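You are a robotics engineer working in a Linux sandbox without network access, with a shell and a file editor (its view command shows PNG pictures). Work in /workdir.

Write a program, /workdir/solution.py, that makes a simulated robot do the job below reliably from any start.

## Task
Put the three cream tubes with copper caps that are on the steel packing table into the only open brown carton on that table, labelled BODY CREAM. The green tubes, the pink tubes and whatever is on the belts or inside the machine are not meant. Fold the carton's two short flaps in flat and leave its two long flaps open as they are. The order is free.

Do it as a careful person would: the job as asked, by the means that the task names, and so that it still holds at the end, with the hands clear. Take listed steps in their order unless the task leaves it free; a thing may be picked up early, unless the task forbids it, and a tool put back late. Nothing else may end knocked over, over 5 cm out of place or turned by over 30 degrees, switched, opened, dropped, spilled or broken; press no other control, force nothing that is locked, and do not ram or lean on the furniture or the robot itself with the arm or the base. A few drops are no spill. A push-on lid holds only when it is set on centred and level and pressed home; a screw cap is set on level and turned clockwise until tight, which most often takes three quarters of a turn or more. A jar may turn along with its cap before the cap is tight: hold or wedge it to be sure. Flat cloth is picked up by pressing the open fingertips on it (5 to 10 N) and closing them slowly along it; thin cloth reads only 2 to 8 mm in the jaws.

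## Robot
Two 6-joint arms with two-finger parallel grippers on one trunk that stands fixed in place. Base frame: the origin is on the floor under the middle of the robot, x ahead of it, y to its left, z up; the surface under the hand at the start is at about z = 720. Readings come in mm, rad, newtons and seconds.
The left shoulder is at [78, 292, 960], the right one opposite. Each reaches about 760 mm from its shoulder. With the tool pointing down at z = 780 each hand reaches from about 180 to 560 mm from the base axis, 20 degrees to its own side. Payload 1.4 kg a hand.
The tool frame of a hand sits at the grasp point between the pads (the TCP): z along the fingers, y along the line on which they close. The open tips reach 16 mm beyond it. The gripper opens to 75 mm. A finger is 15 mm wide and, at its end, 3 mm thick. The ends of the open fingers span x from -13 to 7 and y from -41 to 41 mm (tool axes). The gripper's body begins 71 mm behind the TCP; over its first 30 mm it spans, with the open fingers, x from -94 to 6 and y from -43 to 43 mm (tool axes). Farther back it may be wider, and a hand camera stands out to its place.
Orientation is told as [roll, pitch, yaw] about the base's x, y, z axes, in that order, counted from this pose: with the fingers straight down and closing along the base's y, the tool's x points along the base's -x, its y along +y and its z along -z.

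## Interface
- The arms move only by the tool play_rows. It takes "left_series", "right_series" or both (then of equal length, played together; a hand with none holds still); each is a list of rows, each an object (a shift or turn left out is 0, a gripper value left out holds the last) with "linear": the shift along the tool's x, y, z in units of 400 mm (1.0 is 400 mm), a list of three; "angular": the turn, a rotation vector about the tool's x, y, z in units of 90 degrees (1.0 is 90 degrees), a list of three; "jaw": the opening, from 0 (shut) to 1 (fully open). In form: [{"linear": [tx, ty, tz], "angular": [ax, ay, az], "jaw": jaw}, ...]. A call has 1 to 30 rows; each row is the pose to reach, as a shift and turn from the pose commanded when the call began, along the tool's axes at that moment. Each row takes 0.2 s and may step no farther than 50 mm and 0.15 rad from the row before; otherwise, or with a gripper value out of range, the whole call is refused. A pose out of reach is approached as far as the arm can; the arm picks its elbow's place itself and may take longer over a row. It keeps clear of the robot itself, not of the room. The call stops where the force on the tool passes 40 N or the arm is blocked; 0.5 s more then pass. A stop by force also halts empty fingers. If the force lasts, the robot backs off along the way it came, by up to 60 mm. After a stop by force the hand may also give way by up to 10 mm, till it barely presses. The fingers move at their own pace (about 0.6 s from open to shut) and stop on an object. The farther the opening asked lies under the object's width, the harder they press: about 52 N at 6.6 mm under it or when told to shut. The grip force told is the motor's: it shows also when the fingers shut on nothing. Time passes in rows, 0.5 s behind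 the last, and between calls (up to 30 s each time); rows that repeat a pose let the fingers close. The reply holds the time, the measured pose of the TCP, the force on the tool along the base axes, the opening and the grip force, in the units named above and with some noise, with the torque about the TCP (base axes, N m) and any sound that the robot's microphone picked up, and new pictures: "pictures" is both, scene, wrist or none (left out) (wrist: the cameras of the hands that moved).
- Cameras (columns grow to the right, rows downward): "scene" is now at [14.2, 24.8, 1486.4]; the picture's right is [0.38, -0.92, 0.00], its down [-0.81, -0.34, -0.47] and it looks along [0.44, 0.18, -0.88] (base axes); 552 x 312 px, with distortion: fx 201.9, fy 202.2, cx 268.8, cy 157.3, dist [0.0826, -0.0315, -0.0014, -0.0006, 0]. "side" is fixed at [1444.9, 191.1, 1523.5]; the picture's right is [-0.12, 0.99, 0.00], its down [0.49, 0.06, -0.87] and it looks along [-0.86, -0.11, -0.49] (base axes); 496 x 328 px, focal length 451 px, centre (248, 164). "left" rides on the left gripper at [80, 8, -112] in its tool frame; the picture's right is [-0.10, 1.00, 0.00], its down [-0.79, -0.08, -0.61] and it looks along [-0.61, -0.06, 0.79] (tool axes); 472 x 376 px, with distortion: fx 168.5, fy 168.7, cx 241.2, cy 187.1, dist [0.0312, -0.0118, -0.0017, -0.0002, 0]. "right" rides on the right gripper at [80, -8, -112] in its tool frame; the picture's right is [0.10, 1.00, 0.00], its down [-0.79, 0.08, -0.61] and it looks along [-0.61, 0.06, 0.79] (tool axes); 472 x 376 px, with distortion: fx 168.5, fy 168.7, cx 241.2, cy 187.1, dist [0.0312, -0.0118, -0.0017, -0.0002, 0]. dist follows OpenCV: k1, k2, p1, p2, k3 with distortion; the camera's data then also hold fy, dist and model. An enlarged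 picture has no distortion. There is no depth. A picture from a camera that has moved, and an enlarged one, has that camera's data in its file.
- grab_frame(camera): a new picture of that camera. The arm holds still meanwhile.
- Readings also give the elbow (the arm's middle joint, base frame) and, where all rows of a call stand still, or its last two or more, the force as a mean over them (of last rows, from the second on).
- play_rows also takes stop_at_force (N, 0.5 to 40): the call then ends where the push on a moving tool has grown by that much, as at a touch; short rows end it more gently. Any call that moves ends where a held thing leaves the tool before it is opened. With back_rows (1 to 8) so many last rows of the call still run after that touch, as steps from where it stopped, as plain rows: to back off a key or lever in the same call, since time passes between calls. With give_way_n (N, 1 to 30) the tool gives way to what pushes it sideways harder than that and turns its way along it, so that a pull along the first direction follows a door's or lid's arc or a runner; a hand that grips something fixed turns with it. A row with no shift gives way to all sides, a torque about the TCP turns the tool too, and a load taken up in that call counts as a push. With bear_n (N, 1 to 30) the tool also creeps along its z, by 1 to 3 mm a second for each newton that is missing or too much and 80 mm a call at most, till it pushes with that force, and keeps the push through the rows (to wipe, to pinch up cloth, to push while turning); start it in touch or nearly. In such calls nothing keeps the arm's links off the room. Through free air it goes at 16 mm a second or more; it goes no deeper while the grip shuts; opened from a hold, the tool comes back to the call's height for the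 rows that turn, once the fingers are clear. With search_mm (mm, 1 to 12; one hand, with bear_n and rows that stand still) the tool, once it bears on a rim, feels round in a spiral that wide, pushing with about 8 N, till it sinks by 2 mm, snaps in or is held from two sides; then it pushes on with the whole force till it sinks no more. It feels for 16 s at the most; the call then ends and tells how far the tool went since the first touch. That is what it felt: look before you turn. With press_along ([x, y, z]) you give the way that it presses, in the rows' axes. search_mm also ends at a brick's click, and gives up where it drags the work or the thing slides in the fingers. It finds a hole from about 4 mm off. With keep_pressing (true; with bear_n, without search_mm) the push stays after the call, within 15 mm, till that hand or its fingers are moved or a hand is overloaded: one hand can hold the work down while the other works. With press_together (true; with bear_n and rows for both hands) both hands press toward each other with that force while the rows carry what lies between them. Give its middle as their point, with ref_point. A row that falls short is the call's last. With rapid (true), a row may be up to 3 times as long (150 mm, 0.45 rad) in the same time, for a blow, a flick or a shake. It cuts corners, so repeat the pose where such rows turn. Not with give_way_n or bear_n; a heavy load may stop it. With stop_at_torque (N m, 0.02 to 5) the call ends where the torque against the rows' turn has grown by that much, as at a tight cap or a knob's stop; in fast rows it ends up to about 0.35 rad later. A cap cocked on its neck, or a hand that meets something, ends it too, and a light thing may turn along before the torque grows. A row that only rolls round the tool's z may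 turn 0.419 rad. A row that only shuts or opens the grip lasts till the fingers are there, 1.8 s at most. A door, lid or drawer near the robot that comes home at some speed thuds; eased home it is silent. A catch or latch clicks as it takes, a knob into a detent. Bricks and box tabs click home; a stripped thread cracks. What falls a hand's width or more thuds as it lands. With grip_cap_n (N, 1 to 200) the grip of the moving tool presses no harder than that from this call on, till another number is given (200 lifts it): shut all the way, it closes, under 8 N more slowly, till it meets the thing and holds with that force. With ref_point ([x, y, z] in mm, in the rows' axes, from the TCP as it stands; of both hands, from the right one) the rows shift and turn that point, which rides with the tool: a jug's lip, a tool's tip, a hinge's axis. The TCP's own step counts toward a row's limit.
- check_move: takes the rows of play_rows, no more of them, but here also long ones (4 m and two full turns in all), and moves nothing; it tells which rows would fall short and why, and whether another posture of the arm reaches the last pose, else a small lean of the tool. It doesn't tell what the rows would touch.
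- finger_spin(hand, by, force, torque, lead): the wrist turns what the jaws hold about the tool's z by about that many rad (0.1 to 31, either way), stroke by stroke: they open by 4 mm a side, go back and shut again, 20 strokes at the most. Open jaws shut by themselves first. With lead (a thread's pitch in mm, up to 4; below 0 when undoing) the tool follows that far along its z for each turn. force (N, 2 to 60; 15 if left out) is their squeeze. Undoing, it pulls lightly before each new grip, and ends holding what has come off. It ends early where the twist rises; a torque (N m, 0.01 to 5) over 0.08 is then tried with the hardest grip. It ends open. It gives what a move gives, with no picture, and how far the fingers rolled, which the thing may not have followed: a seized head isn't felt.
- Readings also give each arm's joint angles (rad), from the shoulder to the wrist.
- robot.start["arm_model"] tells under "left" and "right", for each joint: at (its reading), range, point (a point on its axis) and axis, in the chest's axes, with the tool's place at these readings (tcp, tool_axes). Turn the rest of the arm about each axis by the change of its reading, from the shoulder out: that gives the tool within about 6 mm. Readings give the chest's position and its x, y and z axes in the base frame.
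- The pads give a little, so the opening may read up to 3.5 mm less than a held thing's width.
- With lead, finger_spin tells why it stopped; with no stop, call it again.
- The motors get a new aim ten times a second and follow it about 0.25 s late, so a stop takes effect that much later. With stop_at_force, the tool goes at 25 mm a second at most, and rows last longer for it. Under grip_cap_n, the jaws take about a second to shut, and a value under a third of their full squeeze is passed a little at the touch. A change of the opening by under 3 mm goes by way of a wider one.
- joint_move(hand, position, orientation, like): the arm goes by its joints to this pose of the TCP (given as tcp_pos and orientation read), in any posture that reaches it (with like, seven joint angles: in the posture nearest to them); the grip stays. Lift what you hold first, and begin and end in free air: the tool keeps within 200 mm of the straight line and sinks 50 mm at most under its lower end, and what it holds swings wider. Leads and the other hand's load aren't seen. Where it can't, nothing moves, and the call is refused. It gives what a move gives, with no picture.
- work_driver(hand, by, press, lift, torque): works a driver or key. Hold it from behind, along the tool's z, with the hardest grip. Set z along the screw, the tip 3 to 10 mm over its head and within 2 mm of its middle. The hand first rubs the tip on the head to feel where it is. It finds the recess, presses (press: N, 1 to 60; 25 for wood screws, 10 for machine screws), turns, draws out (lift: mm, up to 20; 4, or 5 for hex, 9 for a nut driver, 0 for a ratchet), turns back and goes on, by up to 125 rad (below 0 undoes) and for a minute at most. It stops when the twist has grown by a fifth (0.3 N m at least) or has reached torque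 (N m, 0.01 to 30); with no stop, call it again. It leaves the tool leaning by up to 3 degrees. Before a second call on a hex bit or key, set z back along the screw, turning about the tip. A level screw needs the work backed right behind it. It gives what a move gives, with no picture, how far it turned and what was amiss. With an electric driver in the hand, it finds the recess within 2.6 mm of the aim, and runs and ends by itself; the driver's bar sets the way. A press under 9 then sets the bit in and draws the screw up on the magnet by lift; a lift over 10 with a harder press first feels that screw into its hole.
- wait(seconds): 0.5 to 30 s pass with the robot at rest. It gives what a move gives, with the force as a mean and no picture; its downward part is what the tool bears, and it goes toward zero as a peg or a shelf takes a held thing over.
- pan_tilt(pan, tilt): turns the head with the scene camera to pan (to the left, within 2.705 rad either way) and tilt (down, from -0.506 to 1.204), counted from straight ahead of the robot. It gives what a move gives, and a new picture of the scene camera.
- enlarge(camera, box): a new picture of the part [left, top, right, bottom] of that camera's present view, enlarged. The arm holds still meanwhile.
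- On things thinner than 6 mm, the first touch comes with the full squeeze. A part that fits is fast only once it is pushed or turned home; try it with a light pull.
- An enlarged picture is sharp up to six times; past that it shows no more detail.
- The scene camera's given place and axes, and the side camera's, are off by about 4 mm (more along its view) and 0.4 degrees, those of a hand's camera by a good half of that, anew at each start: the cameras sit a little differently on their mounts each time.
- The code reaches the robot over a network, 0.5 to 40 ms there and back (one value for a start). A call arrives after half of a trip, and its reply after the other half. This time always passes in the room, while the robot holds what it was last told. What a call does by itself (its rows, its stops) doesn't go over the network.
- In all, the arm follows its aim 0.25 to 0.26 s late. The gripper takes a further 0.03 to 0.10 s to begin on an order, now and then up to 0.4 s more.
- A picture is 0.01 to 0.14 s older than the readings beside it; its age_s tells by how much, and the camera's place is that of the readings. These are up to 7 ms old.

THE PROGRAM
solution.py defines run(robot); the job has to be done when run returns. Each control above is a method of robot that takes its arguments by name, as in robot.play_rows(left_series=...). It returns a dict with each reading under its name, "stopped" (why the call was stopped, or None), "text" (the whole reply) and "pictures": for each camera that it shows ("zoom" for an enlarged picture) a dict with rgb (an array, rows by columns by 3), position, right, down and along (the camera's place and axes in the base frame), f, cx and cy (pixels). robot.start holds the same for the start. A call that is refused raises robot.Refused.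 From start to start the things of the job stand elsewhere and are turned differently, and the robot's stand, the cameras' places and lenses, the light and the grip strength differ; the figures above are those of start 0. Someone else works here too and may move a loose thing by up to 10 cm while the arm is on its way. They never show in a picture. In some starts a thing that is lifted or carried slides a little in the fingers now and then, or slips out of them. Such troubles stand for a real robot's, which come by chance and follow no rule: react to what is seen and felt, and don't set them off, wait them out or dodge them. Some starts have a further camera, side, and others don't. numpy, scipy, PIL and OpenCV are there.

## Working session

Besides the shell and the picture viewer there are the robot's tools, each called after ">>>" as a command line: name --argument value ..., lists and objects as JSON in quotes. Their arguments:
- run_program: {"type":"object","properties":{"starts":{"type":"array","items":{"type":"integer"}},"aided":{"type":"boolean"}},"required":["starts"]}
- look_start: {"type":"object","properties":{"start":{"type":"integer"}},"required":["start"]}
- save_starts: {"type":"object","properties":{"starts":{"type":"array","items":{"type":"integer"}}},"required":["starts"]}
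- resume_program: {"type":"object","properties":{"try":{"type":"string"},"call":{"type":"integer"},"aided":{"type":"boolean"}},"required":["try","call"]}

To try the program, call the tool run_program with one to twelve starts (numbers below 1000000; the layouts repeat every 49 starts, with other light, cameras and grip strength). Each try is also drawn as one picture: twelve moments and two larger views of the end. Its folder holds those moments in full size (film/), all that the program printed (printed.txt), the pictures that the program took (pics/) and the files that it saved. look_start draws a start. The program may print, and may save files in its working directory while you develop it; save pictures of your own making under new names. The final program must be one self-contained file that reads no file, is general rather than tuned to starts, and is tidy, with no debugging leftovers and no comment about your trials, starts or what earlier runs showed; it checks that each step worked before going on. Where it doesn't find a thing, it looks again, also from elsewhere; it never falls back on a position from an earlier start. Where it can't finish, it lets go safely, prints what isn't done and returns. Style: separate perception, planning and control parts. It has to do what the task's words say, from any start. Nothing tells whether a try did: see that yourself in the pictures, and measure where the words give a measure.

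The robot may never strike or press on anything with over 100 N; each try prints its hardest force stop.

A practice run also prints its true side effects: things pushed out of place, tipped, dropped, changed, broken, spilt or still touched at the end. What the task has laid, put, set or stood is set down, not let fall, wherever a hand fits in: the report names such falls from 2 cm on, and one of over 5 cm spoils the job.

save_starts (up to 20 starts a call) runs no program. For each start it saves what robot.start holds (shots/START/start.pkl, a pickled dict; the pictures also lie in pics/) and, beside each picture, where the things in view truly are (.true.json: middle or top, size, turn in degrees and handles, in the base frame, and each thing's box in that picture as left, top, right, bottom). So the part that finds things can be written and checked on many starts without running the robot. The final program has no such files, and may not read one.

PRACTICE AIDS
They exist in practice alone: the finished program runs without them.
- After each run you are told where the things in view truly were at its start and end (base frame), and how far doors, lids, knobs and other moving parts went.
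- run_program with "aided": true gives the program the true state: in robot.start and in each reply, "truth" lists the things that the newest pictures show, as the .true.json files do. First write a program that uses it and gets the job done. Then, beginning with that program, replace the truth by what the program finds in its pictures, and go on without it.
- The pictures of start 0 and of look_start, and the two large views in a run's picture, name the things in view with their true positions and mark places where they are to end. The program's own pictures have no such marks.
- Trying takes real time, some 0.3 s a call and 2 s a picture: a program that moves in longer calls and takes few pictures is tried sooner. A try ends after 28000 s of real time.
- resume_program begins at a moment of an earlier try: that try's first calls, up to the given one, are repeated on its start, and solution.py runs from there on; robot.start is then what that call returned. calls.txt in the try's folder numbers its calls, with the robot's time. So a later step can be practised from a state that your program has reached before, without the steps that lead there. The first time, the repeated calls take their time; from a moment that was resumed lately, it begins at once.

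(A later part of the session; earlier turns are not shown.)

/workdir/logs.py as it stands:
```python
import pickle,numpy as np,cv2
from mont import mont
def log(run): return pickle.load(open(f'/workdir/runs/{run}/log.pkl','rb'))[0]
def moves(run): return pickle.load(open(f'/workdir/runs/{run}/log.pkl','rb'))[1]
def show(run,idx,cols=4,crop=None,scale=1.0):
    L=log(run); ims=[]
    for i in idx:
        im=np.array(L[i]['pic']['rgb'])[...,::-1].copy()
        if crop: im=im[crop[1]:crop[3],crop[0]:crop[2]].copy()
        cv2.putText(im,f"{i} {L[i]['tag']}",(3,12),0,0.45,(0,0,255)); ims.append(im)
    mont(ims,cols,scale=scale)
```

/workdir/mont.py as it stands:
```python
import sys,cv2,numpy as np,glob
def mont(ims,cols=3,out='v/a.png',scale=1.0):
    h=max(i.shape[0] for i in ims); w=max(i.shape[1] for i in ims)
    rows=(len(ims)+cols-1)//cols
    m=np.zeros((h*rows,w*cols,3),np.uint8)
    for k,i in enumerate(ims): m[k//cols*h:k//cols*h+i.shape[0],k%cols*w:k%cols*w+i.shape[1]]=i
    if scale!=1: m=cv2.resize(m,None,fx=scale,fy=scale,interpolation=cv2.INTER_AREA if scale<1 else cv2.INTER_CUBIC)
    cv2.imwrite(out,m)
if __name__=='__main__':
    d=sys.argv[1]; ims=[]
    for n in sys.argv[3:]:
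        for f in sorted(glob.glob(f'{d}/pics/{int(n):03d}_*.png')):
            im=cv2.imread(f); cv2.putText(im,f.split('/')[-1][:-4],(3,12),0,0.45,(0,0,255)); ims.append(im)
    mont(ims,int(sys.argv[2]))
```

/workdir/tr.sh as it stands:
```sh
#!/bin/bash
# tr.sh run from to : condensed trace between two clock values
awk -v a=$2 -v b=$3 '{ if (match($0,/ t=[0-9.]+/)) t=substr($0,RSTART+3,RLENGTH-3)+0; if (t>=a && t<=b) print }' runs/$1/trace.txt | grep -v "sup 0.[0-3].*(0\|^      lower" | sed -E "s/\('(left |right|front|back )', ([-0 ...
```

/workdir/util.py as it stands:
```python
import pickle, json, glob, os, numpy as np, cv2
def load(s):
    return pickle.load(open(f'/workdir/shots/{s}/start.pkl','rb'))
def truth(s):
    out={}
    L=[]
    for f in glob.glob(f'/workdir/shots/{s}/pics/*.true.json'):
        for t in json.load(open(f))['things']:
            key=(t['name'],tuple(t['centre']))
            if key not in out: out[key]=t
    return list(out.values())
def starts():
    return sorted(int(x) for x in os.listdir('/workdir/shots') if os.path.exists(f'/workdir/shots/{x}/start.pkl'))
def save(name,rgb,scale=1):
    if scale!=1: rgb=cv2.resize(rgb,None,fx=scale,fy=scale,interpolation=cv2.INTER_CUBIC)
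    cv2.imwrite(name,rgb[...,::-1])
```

>>> run_program --starts '[86,111,114,122,127,101,107]' --aided true

```text
start 86: the program ran to its end; ended at 376 s after 171 calls; force stops 0; side effects: none; picture: runs/020_start86/film.png
truly, at the start (base frame, mm): body cream tube middle [430.0, 304.0, 730.0], turned 0.0 degrees; cardboard carton middle [428.0, 99.0, 777.0], turned 91.0 degrees; body cream tube middle [370.0, -257.0, 730.0], turned 0.0 degrees; body cream tube middle [510.0, -256.0, 730.0], turned 0.0 degrees; left carton flap middle [429.0, -14.0, 859.0], turned to -35.0 degrees (shut 90.0, open 0.0); right carton flap middle [427.0, 212.0, 859.0], turned to -35.0 degrees (shut 90.0, open 0.0); back carton flap middle [339.0, 98.0, 862.0], turned to -35.0 degrees (shut 90.0, open 0.0); front carton flap middle [517.0, 100.0, 862.0], turned to -35.0 degrees (shut 90.0, open 0.0); tube cap middle [430.0, 225.0, 740.0], turned 0.0 degrees; tube cap middle [370.0, -336.0, 740.0], turned 0.0 degrees; tube cap middle [510.0, -335.0, 740.0], turned 0.0 degrees
truly, at the end (base frame, mm): body cream tube middle [411.0, 96.0, 736.0], turned -178.0 degrees; cardboard carton middle [428.0, 99.0, 777.0], turned 89.0 degrees; body cream tube middle [424.0, 99.0, 758.0], turned -6.0 degrees; body cream tube middle [461.0, 104.0, 736.0], turned -1.0 degrees; left carton flap middle [428.0, 39.0, 831.0], turned to 90.7 degrees (shut 90.0, open 0.0); right carton flap middle [429.0, 159.0, 832.0], turned to 89.1 degrees (shut 90.0, open 0.0); tube cap middle [338.0, 627.0, 740.0], turned 178.0 degrees; lot card middle [335.0, -660.0, 721.0], turned -90.0 degrees; foot balm tube middle [340.0, 706.0, 730.0], turned 178.0 degrees; rubber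 stamp middle [470.0, -630.0, 759.0], turned -85.0 degrees; foot balm tube middle [410.0, 704.0, 730.0], turned -6.0 degrees; tube cap middle [418.0, 783.0, 740.0], turned -6.0 degrees; tube cap middle [538.0, 629.0, 755.0], turned 90.0 degrees; ink pad middle [460.0, -745.0, 728.0], turned -90.0 degrees
truly, parts that move: left carton flap turns from 90 (shut) to 0 (open) degrees: -35 at the start, -82.1 to 90.7 on the way, 90.7 at the end; right carton flap turns from 90 (shut) to 0 (open) degrees: -35 at the start, -76.9 to 89.2 on the way, 89.1 at the end; back carton flap turns from 90 (shut) to 0 (open) degrees: -35 at the start, -35 to -34.9 on the way, -34.9 at the end; front carton flap turns from 90 (shut) to 0 (open) degrees: -35 at the start, -35 to -34.9 on the way, -34.9 at the end; belt speed switch turns from -40 (shut) to 40 (open) degrees: -40 at the start, -40 to -40 on the way, -40 at the end; tube belt button slides from 0 (shut) to 4 (open) mm: -0 at the start, -0 to -0 on the way, -0 at the end
Done: three tubes packed and both short flaps folded in.

start 111: the program ran to its end; ended at 380 s after 180 calls; force stops 0; side effects: none; picture: runs/020_start111/film.png
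truly, at the start (base frame, mm): body cream tube middle [430.0, 404.0, 730.0], turned 0.0 degrees; cardboard carton middle [401.0, 175.0, 777.0], turned 85.0 degrees; body cream tube middle [370.0, -156.0, 730.0], turned 0.0 degrees; body cream tube middle [510.0, -156.0, 730.0], turned 0.0 degrees; left carton flap middle [392.0, 63.0, 859.0], turned to -35.0 degrees (shut 90.0, open 0.0); right carton flap middle [410.0, 287.0, 859.0], turned to -35.0 degrees (shut 90.0, open 0.0); tube cap middle [370.0, -236.0, 740.0], turned 0.0 degrees; back carton flap middle [313.0, 182.0, 862.0], turned to -35.0 degrees (shut 90.0, open 0.0); tube cap middle [510.0, -235.0, 740.0], turned 0.0 degrees; front carton flap middle [489.0, 168.0, 862.0], turned to -35.0 degrees (shut 90.0, open 0.0); rubber stamp middle [470.0, -530.0, 759.0], turned -85.0 degrees; carton belt button middle [630.0, -445.0, 791.0], slid to -0.0 (shut 0.0, open 4.0); lot card middle [335.0, -560.0, 721.0], turned -90.0 degrees; tube cap middle [430.0, 325.0, 740.0], turned 0.0 degrees; tray belt button middle [630.0, -505.0, 791.0], slid to -0.0 (shut 0.0, open 4.0); tube belt button middle [630.0, -565.0, 791.0], slid to -0.0 (shut 0.0, open 4.0)
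truly, at the end (base frame, mm): body cream tube middle [421.0, 165.0, 736.0], turned -172.0 degrees; cardboard carton middle [401.0, 175.0, 777.0], turned 86.0 degrees; body cream tube middle [369.0, 172.0, 736.0], turned -178.0 degrees; body cream tube middle [402.0, 175.0, 760.0], turned -11.0 degrees; left carton flap middle [397.0, 115.0, 833.0], turned to 87.2 degrees (shut 90.0, open 0.0); right carton flap middle [406.0, 235.0, 831.0], turned to 90.0 degrees (shut 90.0, open 0.0); lot card middle [335.0, -560.0, 721.0], turned -90.0 degrees; tube cap middle [337.0, 727.0, 740.0], turned 178.0 degrees; rubber stamp middle [470.0, -530.0, 759.0], turned -85.0 degrees; back carton flap middle [313.0, 182.0, 862.0], turned to -34.9 degrees (shut 90.0, open 0.0); ink pad middle [460.0, -645.0, 728.0], turned -90.0 degrees; foot balm tube middle [340.0, 806.0, 730.0], turned 178.0 degrees; tube cap middle [367.0, 252.0, 745.0], turned -178.0 degrees; tube cap middle [410.0, 244.0, 745.0], turned -172.0 degrees
truly, parts that move: left carton flap turns from 90 (shut) to 0 (open) degrees: -35 at the start, -78.2 to 87.2 on the way, 87.2 at the end; right carton flap turns from 90 (shut) to 0 (open) degrees: -35 at the start, -76.3 to 90.2 on the way, 90 at the end; back carton flap turns from 90 (shut) to 0 (open) degrees: -35 at the start, -35 to -34.9 on the way, -34.9 at the end; front carton flap turns from 90 (shut) to 0 (open) degrees: -35 at the start, -35 to -34.9 on the way, -34.9 at the end; carton belt button slides from 0 (shut) to 4 (open) mm: -0 at the start, -0 to -0 on the way, -0 at the end; tray belt button slides from 0 (shut) to 4 (open) mm: -0 at the start, -0 to -0 on the way, -0 at the end; tube belt button slides from 0 (shut) to 4 (open)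 mm: -0 at the start, -0 to -0 on the way, -0 at the end; belt speed switch turns from -40 (shut) to 40 (open) degrees: -40 at the start, -40 to -40 on the way, -40 at the end
Done: three tubes packed and both short flaps folded in.

start 114: the program ran to its end; ended at 314 s after 143 calls; force stops 0; side effects: none; picture: runs/020_start114/film.png
truly, at the start (base frame, mm): body cream tube middle [430.0, 304.0, 730.0], turned 0.0 degrees; cardboard carton middle [529.0, 83.0, 777.0], turned 88.0 degrees; body cream tube middle [370.0, -257.0, 730.0], turned 0.0 degrees; body cream tube middle [510.0, -256.0, 730.0], turned 0.0 degrees; left carton flap middle [524.0, -30.0, 859.0], turned to -35.0 degrees (shut 90.0, open 0.0); right carton flap middle [534.0, 196.0, 859.0], turned to -35.0 degrees (shut 90.0, open 0.0); back carton flap middle [440.0, 86.0, 862.0], turned to -35.0 degrees (shut 90.0, open 0.0); tube cap middle [338.0, 627.0, 740.0], turned 178.0 degrees; foot balm tube middle [340.0, 706.0, 730.0], turned 178.0 degrees; tube cap middle [370.0, -336.0, 740.0], turned 0.0 degrees; foot balm tube middle [410.0, 704.0, 730.0], turned -6.0 degrees; tube cap middle [430.0, 225.0, 740.0], turned 0.0 degrees; tube cap middle [538.0, 629.0, 755.0], turned 90.0 degrees; front carton flap middle [618.0, 79.0, 862.0], turned to -35.0 degrees (shut 90.0, open 0.0)
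truly, at the end (base frame, mm): body cream tube middle [501.0, 91.0, 736.0], turned 7.0 degrees; cardboard carton middle [528.0, 83.0, 777.0], turned 88.0 degrees; body cream tube middle [559.0, 84.0, 736.0], turned 8.0 degrees; body cream tube middle [536.0, 99.0, 754.0], turned -5.0 degrees; left carton flap middle [526.0, 23.0, 829.0], turned to 94.3 degrees (shut 90.0, open 0.0); right carton flap middle [531.0, 143.0, 832.0], turned to 89.9 degrees (shut 90.0, open 0.0); tube cap middle [338.0, 627.0, 740.0], turned 178.0 degrees; lot card middle [335.0, -660.0, 721.0], turned -90.0 degrees; foot balm tube middle [340.0, 706.0, 730.0], turned 178.0 degrees; rubber stamp middle [470.0, -630.0, 759.0], turned -85.0 degrees; foot balm tube middle [410.0, 704.0, 730.0], turned -6.0 degrees; ink pad middle [460.0, -745.0, 728.0], turned -90.0 degrees; tube cap middle [418.0, 783.0, 740.0], turned -6.0 degrees; tube cap middle [538.0, 629.0, 755.0], turned 90.0 degrees
truly, parts that move: left carton flap turns from 90 (shut) to 0 (open) degrees: -35 at the start, -88.2 to 94.3 on the way, 94.3 at the end; right carton flap turns from 90 (shut) to 0 (open) degrees: -35 at the start, -35 to 90.1 on the way, 89.9 at the end; back carton flap turns from 90 (shut) to 0 (open) degrees: -35 at the start, -35 to -34.9 on the way, -34.9 at the end; front carton flap turns from 90 (shut) to 0 (open) degrees: -35 at the start, -35 to -34.9 on the way, -34.9 at the end; front folder spindle knob turns from 0 (shut) to 180 (open) degrees: 0 at the start, 0 to 0 on the way, 0 at the end; carton belt button slides from 0 (shut) to 4 (open) mm: -0 at the start, -0 to -0 on the way, -0 at the end; tray belt button slides from 0 (shut) to 4 (open) mm: -0 at the start, -0 to -0 on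 the way, -0 at the end; front carton flap turns from 90 (shut) to 0 (open) degrees: -35 at the start, -35 to -35 on the way, -35 at the end
Done: three tubes packed and both short flaps folded in.

start 122: the program ran to its end; ended at 293 s after 148 calls; force stops 0; side effects: none; picture: runs/020_start122/film.png
truly, at the start (base frame, mm): body cream tube middle [580.0, 304.0, 730.0], turned 0.0 degrees; cardboard carton middle [560.0, 2.0, 777.0], turned 44.0 degrees; body cream tube middle [520.0, -256.0, 730.0], turned 0.0 degrees; body cream tube middle [660.0, -256.0, 730.0], turned 0.0 degrees; left carton flap middle [479.0, -77.0, 859.0], turned to -35.0 degrees (shut 90.0, open 0.0); right carton flap middle [641.0, 81.0, 859.0], turned to -35.0 degrees (shut 90.0, open 0.0); back carton flap middle [498.0, 65.0, 862.0], turned to -35.0 degrees (shut 90.0, open 0.0); tube cap middle [487.0, 627.0, 740.0], turned 178.0 degrees; front carton flap middle [622.0, -61.0, 862.0], turned to -35.0 degrees (shut 90.0, open 0.0); foot balm tube middle [490.0, 706.0, 730.0], turned 178.0 degrees
truly, at the end (base frame, mm): body cream tube middle [581.0, -29.0, 736.0], turned 136.0 degrees; cardboard carton middle [560.0, 2.0, 777.0], turned 44.0 degrees; body cream tube middle [532.0, 30.0, 736.0], turned -45.0 degrees; body cream tube middle [562.0, -1.0, 745.0], turned -50.0 degrees; left carton flap middle [517.0, -40.0, 831.0], turned to 91.0 degrees (shut 90.0, open 0.0); right carton flap middle [603.0, 44.0, 831.0], turned to 90.8 degrees (shut 90.0, open 0.0); tube cap middle [487.0, 627.0, 740.0], turned 178.0 degrees; lot card middle [485.0, -660.0, 721.0], turned -90.0 degrees; foot balm tube middle [490.0, 706.0, 730.0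], turned 178.0 degrees
truly, parts that move: left carton flap turns from 90 (shut) to 0 (open) degrees: -35 at the start, -77.5 to 91 on the way, 91 at the end; right carton flap turns from 90 (shut) to 0 (open) degrees: -35 at the start, -35 to 90.9 on the way, 90.8 at the end; back carton flap turns from 90 (shut) to 0 (open) degrees: -35 at the start, -35 to -34.9 on the way, -34.9 at the end; front carton flap turns from 90 (shut) to 0 (open) degrees: -35 at the start, -35 to -34.9 on the way, -34.9 at the end; carton belt button slides from 0 (shut) to 4 (open) mm: -0 at the start, -0 to -0 on the way, -0 at the end; tray belt button slides from 0 (shut) to 4 (open) mm: -0 at the start, -0 to -0 on the way, -0 at the end; belt speed switch turns from -40 (shut) to 40 (open) degrees: -40 at the start, -40 to -40 on the way, -40 at the end; tube belt button slides from 0 (shut) to 4 (open) mm: -0 at the start, -0 to -0 on the way, -0 at the end
Done: three tubes packed and both short flaps folded in.

start 127: the program ran to its end; ended at 415 s after 179 calls; force stops 0; side effects: none; picture: runs/020_start127/film.png
truly, at the start (base frame, mm): body cream tube middle [430.0, 354.0, 730.0], turned 0.0 degrees; cardboard carton middle [485.0, 126.0, 777.0], turned 60.0 degrees; body cream tube middle [370.0, -207.0, 730.0], turned 0.0 degrees; body cream tube middle [510.0, -206.0, 730.0], turned 0.0 degrees; left carton flap middle [429.0, 28.0, 859.0], turned to -35.0 degrees (shut 90.0, open 0.0); right carton flap middle [541.0, 224.0, 859.0], turned to -35.0 degrees (shut 90.0, open 0.0); back carton flap middle [408.0, 170.0, 862.0], turned to -35.0 degrees (shut 90.0, open 0.0); front carton flap middle [562.0, 82.0, 862.0], turned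 to -35.0 degrees (shut 90.0, open 0.0); tube cap middle [430.0, 275.0, 740.0], turned 0.0 degrees; tube cap middle [370.0, -286.0, 740.0], turned 0.0 degrees; tube cap middle [510.0, -285.0, 740.0], turned 0.0 degrees
truly, at the end (base frame, mm): body cream tube middle [505.0, 110.0, 744.0], turned 151.0 degrees; cardboard carton middle [486.0, 127.0, 777.0], turned 61.0 degrees; body cream tube middle [488.0, 140.0, 764.0], turned -20.0 degrees; body cream tube middle [476.0, 137.0, 736.0], turned -28.0 degrees; left carton flap middle [457.0, 75.0, 832.0], turned to 88.4 degrees (shut 90.0, open 0.0); right carton flap middle [516.0, 179.0, 832.0], turned to 89.4 degrees (shut 90.0, open 0.0); lot card middle [335.0, -610.0, 721.0], turned -90.0 degrees; tube cap middle [338.0, 677.0, 740.0], turned 178.0 degrees; rubber stamp middle [470.0, -580.0, 759.0], turned -85.0 degrees; foot balm tube middle [340.0, 756.0, 730.0], turned 178.0 degrees; ink pad middle [460.0, -695.0, 728.0], turned -90.0 degrees; foot balm tube middle [410.0, 754.0, 730.0], turned -6.0 degrees; back carton flap middle [409.0, 171.0, 862.0], turned to -34.8 degrees (shut 90.0, open 0.0)
truly, parts that move: left carton flap turns from 90 (shut) to 0 (open) degrees: -35 at the start, -84.1 to 88.7 on the way, 88.4 at the end; right carton flap turns from 90 (shut) to 0 (open) degrees: -35 at the start, -79.3 to 89.4 on the way, 89.4 at the end; back carton flap turns from 90 (shut) to 0 (open) degrees: -35 at the start, -35 to -34.8 on the way, -34.8 at the end; front carton flap turns from 90 (shut) to 0 (open) degrees: -35 at the start, -35 to -34.8 on the way, -34.8 at the end; front carton flap turns from 90 (shut) to 0 (open) degrees: -35 at the start, -35 to -35 on the way, -35 at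 the end; front carton flap turns from 90 (shut) to 0 (open) degrees: -8 at the start, -8 to -8 on the way, -8 at the end; front carton flap turns from 90 (shut) to 0 (open) degrees: -35 at the start, -35 to -35 on the way, -35 at the end; carton belt button slides from 0 (shut) to 4 (open) mm: -0 at the start, -0 to -0 on the way, -0 at the end
Looking again: the tube slipped out of the right hand
Done: three tubes packed and both short flaps folded in.

start 101: the program ran to its end; ended at 405 s after 225 calls; force stops 0; side effects: none; picture: runs/020_start101/film.png
truly, at the start (base frame, mm): body cream tube middle [430.0, 354.0, 730.0], turned 0.0 degrees; cardboard carton middle [367.0, 122.0, 777.0], turned -23.0 degrees; body cream tube middle [370.0, -206.0, 730.0], turned 0.0 degrees; body cream tube middle [510.0, -206.0, 730.0], turned 0.0 degrees; left carton flap middle [263.0, 167.0, 859.0], turned to -35.0 degrees (shut 90.0, open 0.0); right carton flap middle [471.0, 77.0, 859.0], turned to -35.0 degrees (shut 90.0, open 0.0); tube cap middle [370.0, -286.0, 740.0], turned 0.0 degrees; tube cap middle [510.0, -285.0, 740.0], turned 0.0 degrees; back carton flap middle [402.0, 203.0, 862.0], turned to -35.0 degrees (shut 90.0, open 0.0); front carton flap middle [332.0, 41.0, 862.0], turned to -35.0 degrees (shut 90.0, open 0.0); tube cap middle [430.0, 275.0, 740.0], turned 0.0 degrees; carton belt button middle [630.0, -495.0, 791.0], slid to -0.0 (shut 0.0, open 4.0); rubber stamp middle [470.0, -580.0, 759.0], turned -85.0 degrees; lot card middle [335.0, -610.0, 721.0], turned -90.0 degrees; tray belt button middle [630.0, -555.0, 791.0], slid to -0.0 (shut 0.0, open 4.0); belt speed switch middle [711.0, -525.0,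 800.0], turned to -40.0 degrees (shut -40.0, open 40.0)
truly, at the end (base frame, mm): body cream tube middle [358.0, 101.0, 780.0], turned -117.0 degrees; cardboard carton middle [367.0, 121.0, 777.0], turned -23.0 degrees; body cream tube middle [373.0, 136.0, 736.0], turned 71.0 degrees; body cream tube middle [355.0, 118.0, 754.0], turned 86.0 degrees; left carton flap middle [312.0, 144.0, 832.0], turned to 89.5 degrees (shut 90.0, open 0.0); right carton flap middle [422.0, 97.0, 832.0], turned to 89.3 degrees (shut 90.0, open 0.0); lot card middle [335.0, -610.0, 721.0], turned -90.0 degrees; tube cap middle [337.0, 677.0, 740.0], turned 178.0 degrees; foot balm tube middle [340.0, 756.0, 730.0], turned 178.0 degrees; rubber stamp middle [470.0, -580.0, 759.0], turned -85.0 degrees; ink pad middle [460.0, -695.0, 728.0], turned -90.0 degrees; back carton flap middle [402.0, 202.0, 862.0], turned to -34.9 degrees (shut 90.0, open 0.0); foot balm tube middle [409.0, 754.0, 730.0], turned -6.0 degrees
truly, parts that move: left carton flap turns from 90 (shut) to 0 (open) degrees: -35 at the start, -56.8 to 89.5 on the way, 89.5 at the end; right carton flap turns from 90 (shut) to 0 (open) degrees: -35 at the start, -35 to 89.5 on the way, 89.3 at the end; back carton flap turns from 90 (shut) to 0 (open) degrees: -35 at the start, -35 to -34.9 on the way, -34.9 at the end; front carton flap turns from 90 (shut) to 0 (open) degrees: -35 at the start, -35 to -34.9 on the way, -34.9 at the end; carton belt button slides from 0 (shut) to 4 (open) mm: -0 at the start, -0 to -0 on the way, -0 at the end; tray belt button slides from 0 (shut) to 4 (open) mm: -0 at the start, -0 to -0 on the way, -0 at the end; belt speed switch turns from -40 (shut) to 40 (open) degrees: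 -40 at the start, -40 to -40 on the way, -40 at the end
Looking again: the tube did not get down into the carton
Looking again: the tube did not get down into the carton
Looking again: the tube did not get down into the carton
Looking again: the tube did not get down into the carton
Done: three tubes packed and both short flaps folded in.

start 107: the program ran to its end; ended at 308 s after 144 calls; force stops 0; side effects: none; picture: runs/020_start107/film.png
truly, at the start (base frame, mm): body cream tube middle [430.0, 354.0, 730.0], turned 0.0 degrees; cardboard carton middle [460.0, 109.0, 777.0], turned -88.0 degrees; body cream tube middle [370.0, -206.0, 730.0], turned 0.0 degrees; body cream tube middle [510.0, -206.0, 730.0], turned 0.0 degrees; left carton flap middle [456.0, 222.0, 859.0], turned to -35.0 degrees (shut 90.0, open 0.0); right carton flap middle [464.0, -4.0, 859.0], turned to -35.0 degrees (shut 90.0, open 0.0); tube cap middle [370.0, -286.0, 740.0], turned 0.0 degrees; tube cap middle [510.0, -285.0, 740.0], turned 0.0 degrees; carton belt button middle [630.0, -495.0, 791.0], slid to -0.0 (shut 0.0, open 4.0); rubber stamp middle [470.0, -580.0, 759.0], turned -85.0 degrees; lot card middle [335.0, -610.0, 721.0], turned -90.0 degrees; tube cap middle [337.0, 677.0, 740.0], turned 178.0 degrees; tray belt button middle [630.0, -555.0, 791.0], slid to -0.0 (shut 0.0, open 4.0); belt speed switch middle [711.0, -525.0, 800.0], turned to -40.0 degrees (shut -40.0, open 40.0); tube belt button middle [630.0, -615.0, 791.0], slid to -0.0 (shut 0.0, open 4.0); tube cap middle [430.0, 275.0, 740.0], turned 0.0 degrees
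truly, at the end (base frame, mm): body cream tube middle [437.0, 100.0, 736.0], turned 176.0 degrees; cardboard carton middle [462.0, 108.0, 777.0], turned -88.0 degrees; body cream tube middle [494.0, 114.0, 736.0], turned 4.0 degrees; body cream tube middle [459.0, 116.0, 759.0], turned -2.0 degrees; left carton flap middle [460.0, 168.0, 833.0], turned to 87.7 degrees (shut 90.0, open 0.0); right carton flap middle [464.0, 48.0, 831.0], turned to 91.0 degrees (shut 90.0, open 0.0); lot card middle [335.0, -610.0, 721.0], turned -90.0 degrees; tube cap middle [337.0, 677.0, 740.0], turned 178.0 degrees; rubber stamp middle [470.0, -580.0, 759.0], turned -85.0 degrees; foot balm tube middle [340.0, 756.0, 730.0], turned 178.0 degrees; ink pad middle [460.0, -695.0, 728.0], turned -90.0 degrees; foot balm tube middle [409.0, 754.0, 730.0], turned -6.0 degrees
truly, parts that move: left carton flap turns from 90 (shut) to 0 (open) degrees: -35 at the start, -35 to 87.9 on the way, 87.7 at the end; right carton flap turns from 90 (shut) to 0 (open) degrees: -35 at the start, -81.4 to 91 on the way, 91 at the end; carton belt button slides from 0 (shut) to 4 (open) mm: -0 at the start, -0 to -0 on the way, -0 at the end; tray belt button slides from 0 (shut) to 4 (open) mm: -0 at the start, -0 to -0 on the way, -0 at the end; belt speed switch turns from -40 (shut) to 40 (open) degrees: -40 at the start, -40 to -40 on the way, -40 at the end; tube belt button slides from 0 (shut) to 4 (open) mm: -0 at the start, -0 to -0 on the way, -0 at the end; back carton flap turns from 90 (shut) to 0 (open) degrees: -35 at the start, -35 to -34.9 on the way, -34.9 at the end; front carton flap turns from 90 (shut) to 0 (open) degrees: -35 at the start, -35 to -34.9 on the way, -34.9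 at the end
Done: three tubes packed and both short flaps folded in.
```

```bash
cd /workdir && ./tr.sh 020_start101 0 2000 190 | grep "PLAN\|descent\|lowered\|Looking\|let_go\|filling\|TRUE" | awk '!/TRUE/{print; p=$0; next} p~/let_go|withdraw|Looking/{print; p=""}' | sed -E 's/TRUE \[[^]]*\]/TRUE/' | cut -c1-150; grep -n "lower left\|lower right" runs/020_start101/trace.txt | sed -n 1,60p | cut -c1-120
```

```text
PLAN total 52 flaps [-34.8 -35.5] right cost 21 tube [ 369.6 -213. ] flip True place -13 pitch 8 tilt 1 Slot(lane=34, lift=0.0) end 0 (33.5s)
 descent cost 6 rest [-1.8 15.4 21.6] 
 descent cost 5 rest [-1.5 14.9 21.6] 
 descent cost 6 rest [-1.5 14. 21.6] 
 lowered: tube at [369.5 135.2 742.7] 
 let_go right t=72.3 p=[357.6 142.2 745.9] lag=[ -1.2 -2.7 -10.4] o=58.4 
 TRUE [[367, 122, 777], [430, 354, 730], [370, 135, 736], [510, -206, 730]]
 filling 0.31 
PLAN total 33 flaps [-34.7 -35.6] right cost 23 tube [ 509.8 -213. ] flip True place -10 pitch -1 tilt -0 Slot(lane=-34, lift=0.0) end 0 (12.4s)
 descent cost 8 rest [-1.1 -9.1 22.1] 
 descent cost 10 rest [-0.9 -9.4 23.9] 
 descent cost 631 rest [-5.6 -0.9 39.2] 
 lowered: tube at [363. 124. 767.4] 
 let_go right t=126.9 p=[348.8 124.1 762.4] lag=[-1.9 0.5 -7.3] o=57.5 
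 TRUE [[367, 121, 777], [430, 354, 730], [372, 136, 736], [356, 120, 755]]
 filling 0.44 
PLAN total 1 flaps [-34.7 -57. ] left cost 1 tube [429.8 344.7] flip False place 26 pitch -9 tilt -2 Slot(lane=0, lift=16.0) end 1 (1.5s)
 descent cost 18 rest [ 1.4 -1. 42.9] 
 descent cost 14 rest [ 2.2 -6.5 43. ] 
 descent cost 13 rest [ 2.3 -6.7 42.8] 
 lowered: tube at [365.9 112.9 801.7] 
Looking again: the tube did not get down into the carton
 TRUE [[367, 121, 777], [215, 562, 1020], [372, 136, 736], [356, 120, 755]]
 descent cost 5765 rest [ -6. -41.4 75. ] 
 descent cost 13 rest [ 0.8 -7.1 42.7] 
 descent cost 13 rest [ 0.8 -7.1 42.7] 
 descent cost 16 rest [-0.4 -2.8 41.9] 
 descent cost 17 rest [-0.3 -3.1 42.2] 
 lowered: tube at [368.7 117.5 801.8] 
Looking again: the tube did not get down into the carton
 TRUE [[367, 121, 777], [214, 562, 1022], [372, 136, 736], [356, 120, 755]]
 descent cost 2758 rest [-56. -45.4 78.7] 
 descent cost 17 rest [-1. -2.8 42.4] 
 lowered: tube at [431. 340.1 729.3] 
 let_go left t=210.7 p=[431.8 314.7 736.8] lag=[-2.3 -0.6 -8.2] o=53.1 
 TRUE [[367, 121, 777], [427, 353, 730], [372, 136, 736], [356, 120, 755]]
PLAN total 1 flaps [-34.8 -56.9] left cost 1 tube [426.9 344. ] flip False place 26 pitch -9 tilt -2 Slot(lane=0, lift=16.0) end 1 
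 descent cost 19 rest [ 1.3 -1.5 42.9] 
 descent cost 15 rest [ 2.2 -6.9 43.1] 
 descent cost 14 rest [ 1.8 -7.2 42.9] 
 lowered: tube at [366.4 111.2 802.2] 
Looking again: the tube did not get down into the carton
 TRUE [[367, 121, 777], [214, 561, 1023], [372, 136, 736], [355, 119, 755]]
 descent cost 4557 rest [ -2.9 -35.2 78.6] 
 descent cost 14 rest [-0.1 -7.2 42.8] 
 descent cost 14 rest [-0.1 -7.2 42.8] 
 descent cost 17 rest [-0.7 -3. 41.7] 
 descent cost 18 rest [-0.7 -3.1 42.3] 
 lowered: tube at [368.3 117.6 801.7] 
Looking again: the tube did not get down into the carton
 TRUE [[367, 121, 777], [215, 560, 1021], [372, 136, 736], [355, 119, 755]]
 descent cost 3478 rest [-28.4 -40.2 82.2] 
 descent cost 19 rest [-1.1 -3. 42.4] 
 lowered: tube at [429. 339.8 729.5] 
 let_go left t=288.2 p=[431.1 314.6 739. ] lag=[-4.1 -1. -7.7] o=53.0 
 TRUE [[367, 121, 777], [425, 353, 730], [372, 136, 736], [355, 119, 755]]
PLAN total 1 flaps [-34.8 -57. ] left cost 1 tube [425.2 343.2] flip False place 25 pitch -9 tilt -2 Slot(lane=0, lift=16.0) end 1 (3.0s)
 descent cost 19 rest [ 1.7 -1.7 43. ] 
 descent cost 18 rest [ 0.2 -3.2 42.3] 
 descent cost 15 rest [ 2.5 -7.4 43.1] 
 lowered: tube at [363.7 112.7 794. ] 
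 let_go left t=324.6 p=[339.4 125.2 794.8] lag=[-1. 1.7 -5.7] o=53.2 
 TRUE [[367, 121, 777], [358, 102, 780], [372, 136, 736], [355, 118, 754]]
 filling 0.61 
SWINGPLAN side 0 to 90 right cost 6 (1.7s)
SWINGPLAN side 1 to 90 left cost 9 (2.2s)
SWINGPLAN side 0 to 90 right cost 6 (1.1s)
SWINGPLAN side 1 to 90 left cost 9 (1.5s)
SWINGPLAN side 1 to 90 left cost 9 (1.6s)
39:      lower right t=64.4 p=[357.8 145.5 841.4] lag=[1.5 0.9 3.1] o=47.4  
40:      lower right t=65.4 p=[357.4 143.7 827.4] lag=[ 1.4  1.5 -2.9] o=47.4  
41:      lower right t=66.3 p=[356.2 143.1 806.2] lag=[ 2.   0.8 -1.6] o=47.4  
42:      lower right t=67.4 p=[357.4 141.9 780.2] lag=[ 0.1  0.1 -4.8] o=47.4  
43:      lower right t=68.3 p=[356.3 140.5 767.1] lag=[0.9 1.  0.3] o=47.4  
44:      lower right t=69.1 p=[356.  140.  759.8] lag=[ 1.   1.  -0.3] o=47.4  
45:      lower right t=69.8 p=[356.7 139.3 753.9] lag=[ 0.1  1.2 -2.4] o=47.4  
46:      lower right t=70.5 p=[355.3 139.5 746.9] lag=[ 1.3  0.5 -3.4] o=47.4  
47:      lower right t=71.3 p=[354.3 140.3 746.1] lag=[  2.1  -0.8 -10.6] o=47.4  
84:      lower right t=120.3 p=[356.1 123.6 837.2] lag=[0.1 2.3 2.9] o=46.7  
85:      lower right t=121.2 p=[352.1 120.2 805.6] lag=[ 2.   5.4 14.6] o=46.7  
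86:      lower right t=122.2 p=[349.4 120.8 789.9] lag=[ 2.5  4.5 10.5] o=46.7  
87:      lower right t=123.1 p=[347.8 121.5 779.6] lag=[2.6 3.6 7.3] o=46.7  
88:      lower right t=123.8 p=[348.5 121.5 773.1] lag=[1.  3.4 5.8] o=46.7  
89:      lower right t=124.5 p=[349.5 122.2 769.3] lag=[-0.9  2.6  1.7] o=46.7  
90:      lower right t=125.3 p=[350.5 122.6 764.4] lag=[-2.7  2.1 -1.4] o=46.7  
91:      lower right t=126.0 p=[349.5 124.7 762.9] lag=[-2.6 -0.1 -7.8] o=46.7  
127:      lower left t=162.8 p=[339.7 127.  846.9] lag=[-2.6  0.7 -2. ] o=41.9  
128:      lower left t=163.7 p=[339.4 126.8 827.7] lag=[-2.   0.7 -2.8] o=41.9  
129:      lower left t=164.9 p=[340.5 125.9 807.9] lag=[-2.8  1.2 -8.3] o=42.2  
152:      lower left t=185.9 p=[345.6 133.2 850.2] lag=[-2.7  1.7 -1.9] o=42.2  
153:      lower left t=186.9 p=[344.5 132.4 831. ] lag=[-2.3  1.5 -2.6] o=42.2  
154:      lower left t=188.0 p=[343.7 131.2 809. ] lag=[-2.4  1.4 -8.5] o=42.2  
167:      lower left t=203.4 p=[429.  318.2 823.9] lag=[ 0.5 -4.1  0.7] o=42.2  
168:      lower left t=204.3 p=[429.1 317.9 805.1] lag=[ 0.4 -3.8 -0.5] o=42.2  
169:      lower left t=205.4 p=[429.1 317.5 776.9] lag=[ 0.4 -3.4 -0.3] o=42.2  
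170:      lower left t=206.1 p=[429.3 317.4 768.3] lag=[ 0.2 -3.3  0.3] o=42.2  
171:      lower left t=206.9 p=[429.  317.2 760.9] lag=[ 0.5 -3.1 -0.3] o=42.2  
172:      lower left t=207.6 p=[429.5 317.8 752.6] lag=[-0.  -3.7  0. ] o=42.2  
173:      lower left t=208.3 p=[429.1 317.6 745. ] lag=[ 0.4 -3.5 -0.4] o=42.2  
174:      lower left t=209.0 p=[429.7 315.3 741.9] lag=[-0.2 -1.2 -5.3] o=42.2  
175:      lower left t=209.8 p=[430.6 313.9 740.9] lag=[ -1.1   0.2 -12.3] o=42.2  
207:      lower left t=240.4 p=[338.6 126.9 847.4] lag=[-0.4  1.2 -2.6] o=42.3  
208:      lower left t=241.3 p=[339.2 126.7 826.9] lag=[-0.8  1.  -2.1] o=42.3  
209:      lower left t=242.5 p=[341.7 124.  807.8] lag=[-3.1  3.2 -8.4] o=42.3  
232:      lower left t=263.5 p=[340.5 134.2 840.4] lag=[ 0.6 -0.6  7.5] o=42.3  
233:      lower left t=264.5 p=[343.5 131.8 829.9] lag=[-2.7  1.2 -2. ] o=42.3  
234:      lower left t=265.6 p=[343.8 131.3 808.1] lag=[-3.3  1.  -7.1] o=42.3  
247:      lower left t=281.6 p=[427.2 318.1 821.2] lag=[-0.2 -4.5 -1.9] o=42.3  
248:      lower left t=282.5 p=[428.2 318.4 800.9] lag=[-1.2 -4.8 -1.6] o=42.3  
249:      lower left t=283.6 p=[426.4 317.2 771.5] lag=[ 0.6 -3.6 -0.2] o=42.3  
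250:      lower left t=284.4 p=[427.6 317.1 764.3] lag=[-0.6 -3.5 -1. ] o=42.3  
251:      lower left t=285.1 p=[427.8 317.5 756.6] lag=[-0.8 -3.9 -1.3] o=42.3  
252:      lower left t=285.8 p=[427.6 317.4 748.3] lag=[-0.6 -3.8 -1. ] o=42.3  
253:      lower left t=286.5 p=[427.6 316.9 741.2] lag=[-0.6 -3.3 -1.9] o=42.3  
254:      lower left t=287.3 p=[428.9 314.  739.8] lag=[-1.9 -0.4 -8.5] o=42.3  
287:      lower left t=320.9 p=[338.9 126.8 844.4] lag=[-1.8  1.3 -1.9] o=42.1  
288:      lower left t=321.8 p=[339.5 126.2 824.8] lag=[-1.9  1.5 -2.3] o=42.1  
289:      lower left t=322.9 p=[340.  123.5 804.3] lag=[-1.8  3.6 -7.2] o=42.1  
290:      lower left t=323.6 p=[338.7 125.7 798.9] lag=[-0.3  1.2 -9.8] o=42.0  
```

```bash
cd /workdir && cat t5.py | head -40; cat t7.py; grep -n -B8 -A1 "descent cost 631" runs/020_start101/trace.txt | cut -c1-200
```

```text
from core import *
import util,sys,time
def layout(s):
    d=util.load(s); T=util.truth(s)
    c=[t for t in T if 'cardboard' in t['name']][0]; carton=Carton(*c['centre'][:2],np.radians(c['yaw']))
    tubes=[Tube.lying(t[0],t[1]-6,-np.pi/2) for t in sorted([t['centre'] for t in T if t['name']=='body cream tube'],key=lambda c:(c[1]>0,-c[0]))]
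    K={side:Kinematics(d['arm_model'][side],np.array(d['chest position'])) for side in('left','right')}
    return carton,tubes,K
def sw(P,side,target):
    w=P.swing(side,target)
    tool,so,_=P.flap_contact(side,w.way,w.angles,w.orientations,w.offset); hp=P._hand(tool,0)
    return w.cost,f"c={w.cost:.0f} off={w.offset:.0f} so={np.degrees(so).max():.0f} tilt={np.degrees(np.arccos(-tool.R[[0,-1],2,2])).round()} clr={[round(P.carton.side_distance(k,hp).min()) for k in range(4) if k!=side]} short={P.kinematics.shortfall(tool).max():.0f}"
if __name__=='__main__':
  for s in [0,6,8,10,15,19,20,23,24,40,45,48]:
    carton,tubes,K=layout(s); t0=time.time()
    for side in(0,1):
        best=min(sw(Planner(K[a],np.zeros(6),Scene(carton.with_flap(1-side,np.pi/2) if side else carton,[],[])),side,np.pi/2)+(a,) for a in K)
        if best[0]>22: print(s,side,best[2],best[1])
  print(time.time()-t0)
from t5 import *
class A:
    def __init__(s,K,side): s.kinematics=K; s.side=side
    def planner(s,scene): return Planner(s.kinematics,np.zeros(6),scene)
def clear(P,plan):
    tool=plan.grasp.tool(plan.tube); hold=tool.inverse()@plan.tube
    c,h,e,r=P.descent(hold,plan.slot,plan.cap_end)
    path=Pose.stack([r.toward(e,t) for t in np.linspace(0,1,8)]); H=P._hand(path,53.)
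    d=np.array([P.carton.side_distance(k,H).min(0) for k in range(4)]); n=len(Kinematics.KNUCKLE)
    rest=P.carton.pose.inward((r@hold).p[None])[0]
    return f"hand {d[:,:-n].min(1).round().astype(int)} knuckle {d[:,-n:].min(1).round().astype(int)} rest {rest.round()} short {P.kinematics.shortfall(path).max():.0f}"
ss=[int(a) for a in sys.argv[1:]] or util.starts()
for s in ss:
    carton,tubes,K=layout(s); arms=[A(K[a],a) for a in K]; scene=Scene(carton,tubes); slots=list(SLOTS); t0=time.time()
    print('start',s,carton.pose.p[:2],round(np.degrees(carton.heading)))
    while slots:
        cost,arm,plan=plan_packing(arms,scene,slots); again=False
        for side in (0,1):
            if cost>Job.EASY and scene.carton.flaps[side]>Job.SPREAD+0.3:
                roomier=Scene(scene.carton.with_flap(side,Job.SPREAD),scene.loose)
                c2=plan_packing(arms,roomier,slots)[0]
                if c2<0.7*cost: print('  spread',side,round(cost),round(c2)); scene=roomier; again=True; break
        if again: continue
        print(f"  {arm.side} total {cost:.0f} cost {plan.cost:.0f} flip {plan.grasp.flipped} lane {plan.slot.lane}",clear(arm.planner(scene),plan),flush=True)
        scene.loose.remove(plan.tube); slots.remove(plan.slot)
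75-         TRUE [('left ', -35.0), ('right', -35.0), ('front', -35.0), ('back ', -35.0)] [[367.0, 122.0, 777.0], [430.0, 354.0, 730.0], [370.0, 135.0, 736.0], [350.0, 85.0, 924.0]]
76-   #14 held d=[-0.5 -0.8 -2.1  0.4  0.4  0. ] tip [-18.1   0.4 -11.1] sup 0.89/34 
77-   #14 carton [365.5 120.4] -23.2 flaps [-34.7 -35.2 -35.5 -35.9] +-[1.7 1.4] bias [-1.8 -5.3 -5.3 -7.   0.9 13.7] sup 0.93/77 
78-   descent cost 10 rest [-0.9 -9.4 23.9] 
79-      place right t=118.3 p=[341.8 102.4 864. ] lag=[0.5 2.3 0.4] o=46.7  
80-         TRUE [('left ', -35.0), ('right', -35.0), ('front', -35.0), ('back ', -35.0)] [[367.0, 122.0, 777.0], [430.0, 354.0, 730.0], [370.0, 135.0, 736.0], [353.0, 97.0, 857.0]]
81-   #15 held d=[ 0.8  1.  -6.8 -2.8 13.1  2.3] tip [-15.6  -1.1 -18.5] sup 0.85/33 
82-   #15 carton [365.5 120.4] -23.2 flaps [-34.7 -35.7 -35.6 -35.7] +-[1.7 1.5] bias [-1.  -8.  -4.9 -6.2  0.5 13.9] sup 0.93/59 
83:   descent cost 631 rest [-5.6 -0.9 39.2] 
84-      lower right t=120.3 p=[356.1 123.6 837.2] lag=[0.1 2.3 2.9] o=46.7  
```

```bash
cd /workdir && python3 -c "
from logs import *
show('020_start101',[13,14,15],3,scale=1.0)"; sed -n 72,75p runs/020_start101/trace.txt | cut -c1-200
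```

```text
   #13 held d=[-2.  -1.  -0.7  1.9  0.8 -2.4] tip [-17.5  -0.5  -9. ] sup 0.96/35 
   descent cost 8 rest [-1.1 -9.1 22.1] 
      travel right t=115.2 p=[336.3  95.6 934.4] lag=[2.9 1.  2.1] o=46.7  
         TRUE [('left ', -35.0), ('right', -35.0), ('front', -35.0), ('back ', -35.0)] [[367.0, 122.0, 777.0], [430.0, 354.0, 730.0], [370.0, 135.0, 736.0], [350.0, 85.0, 924.0]]
```

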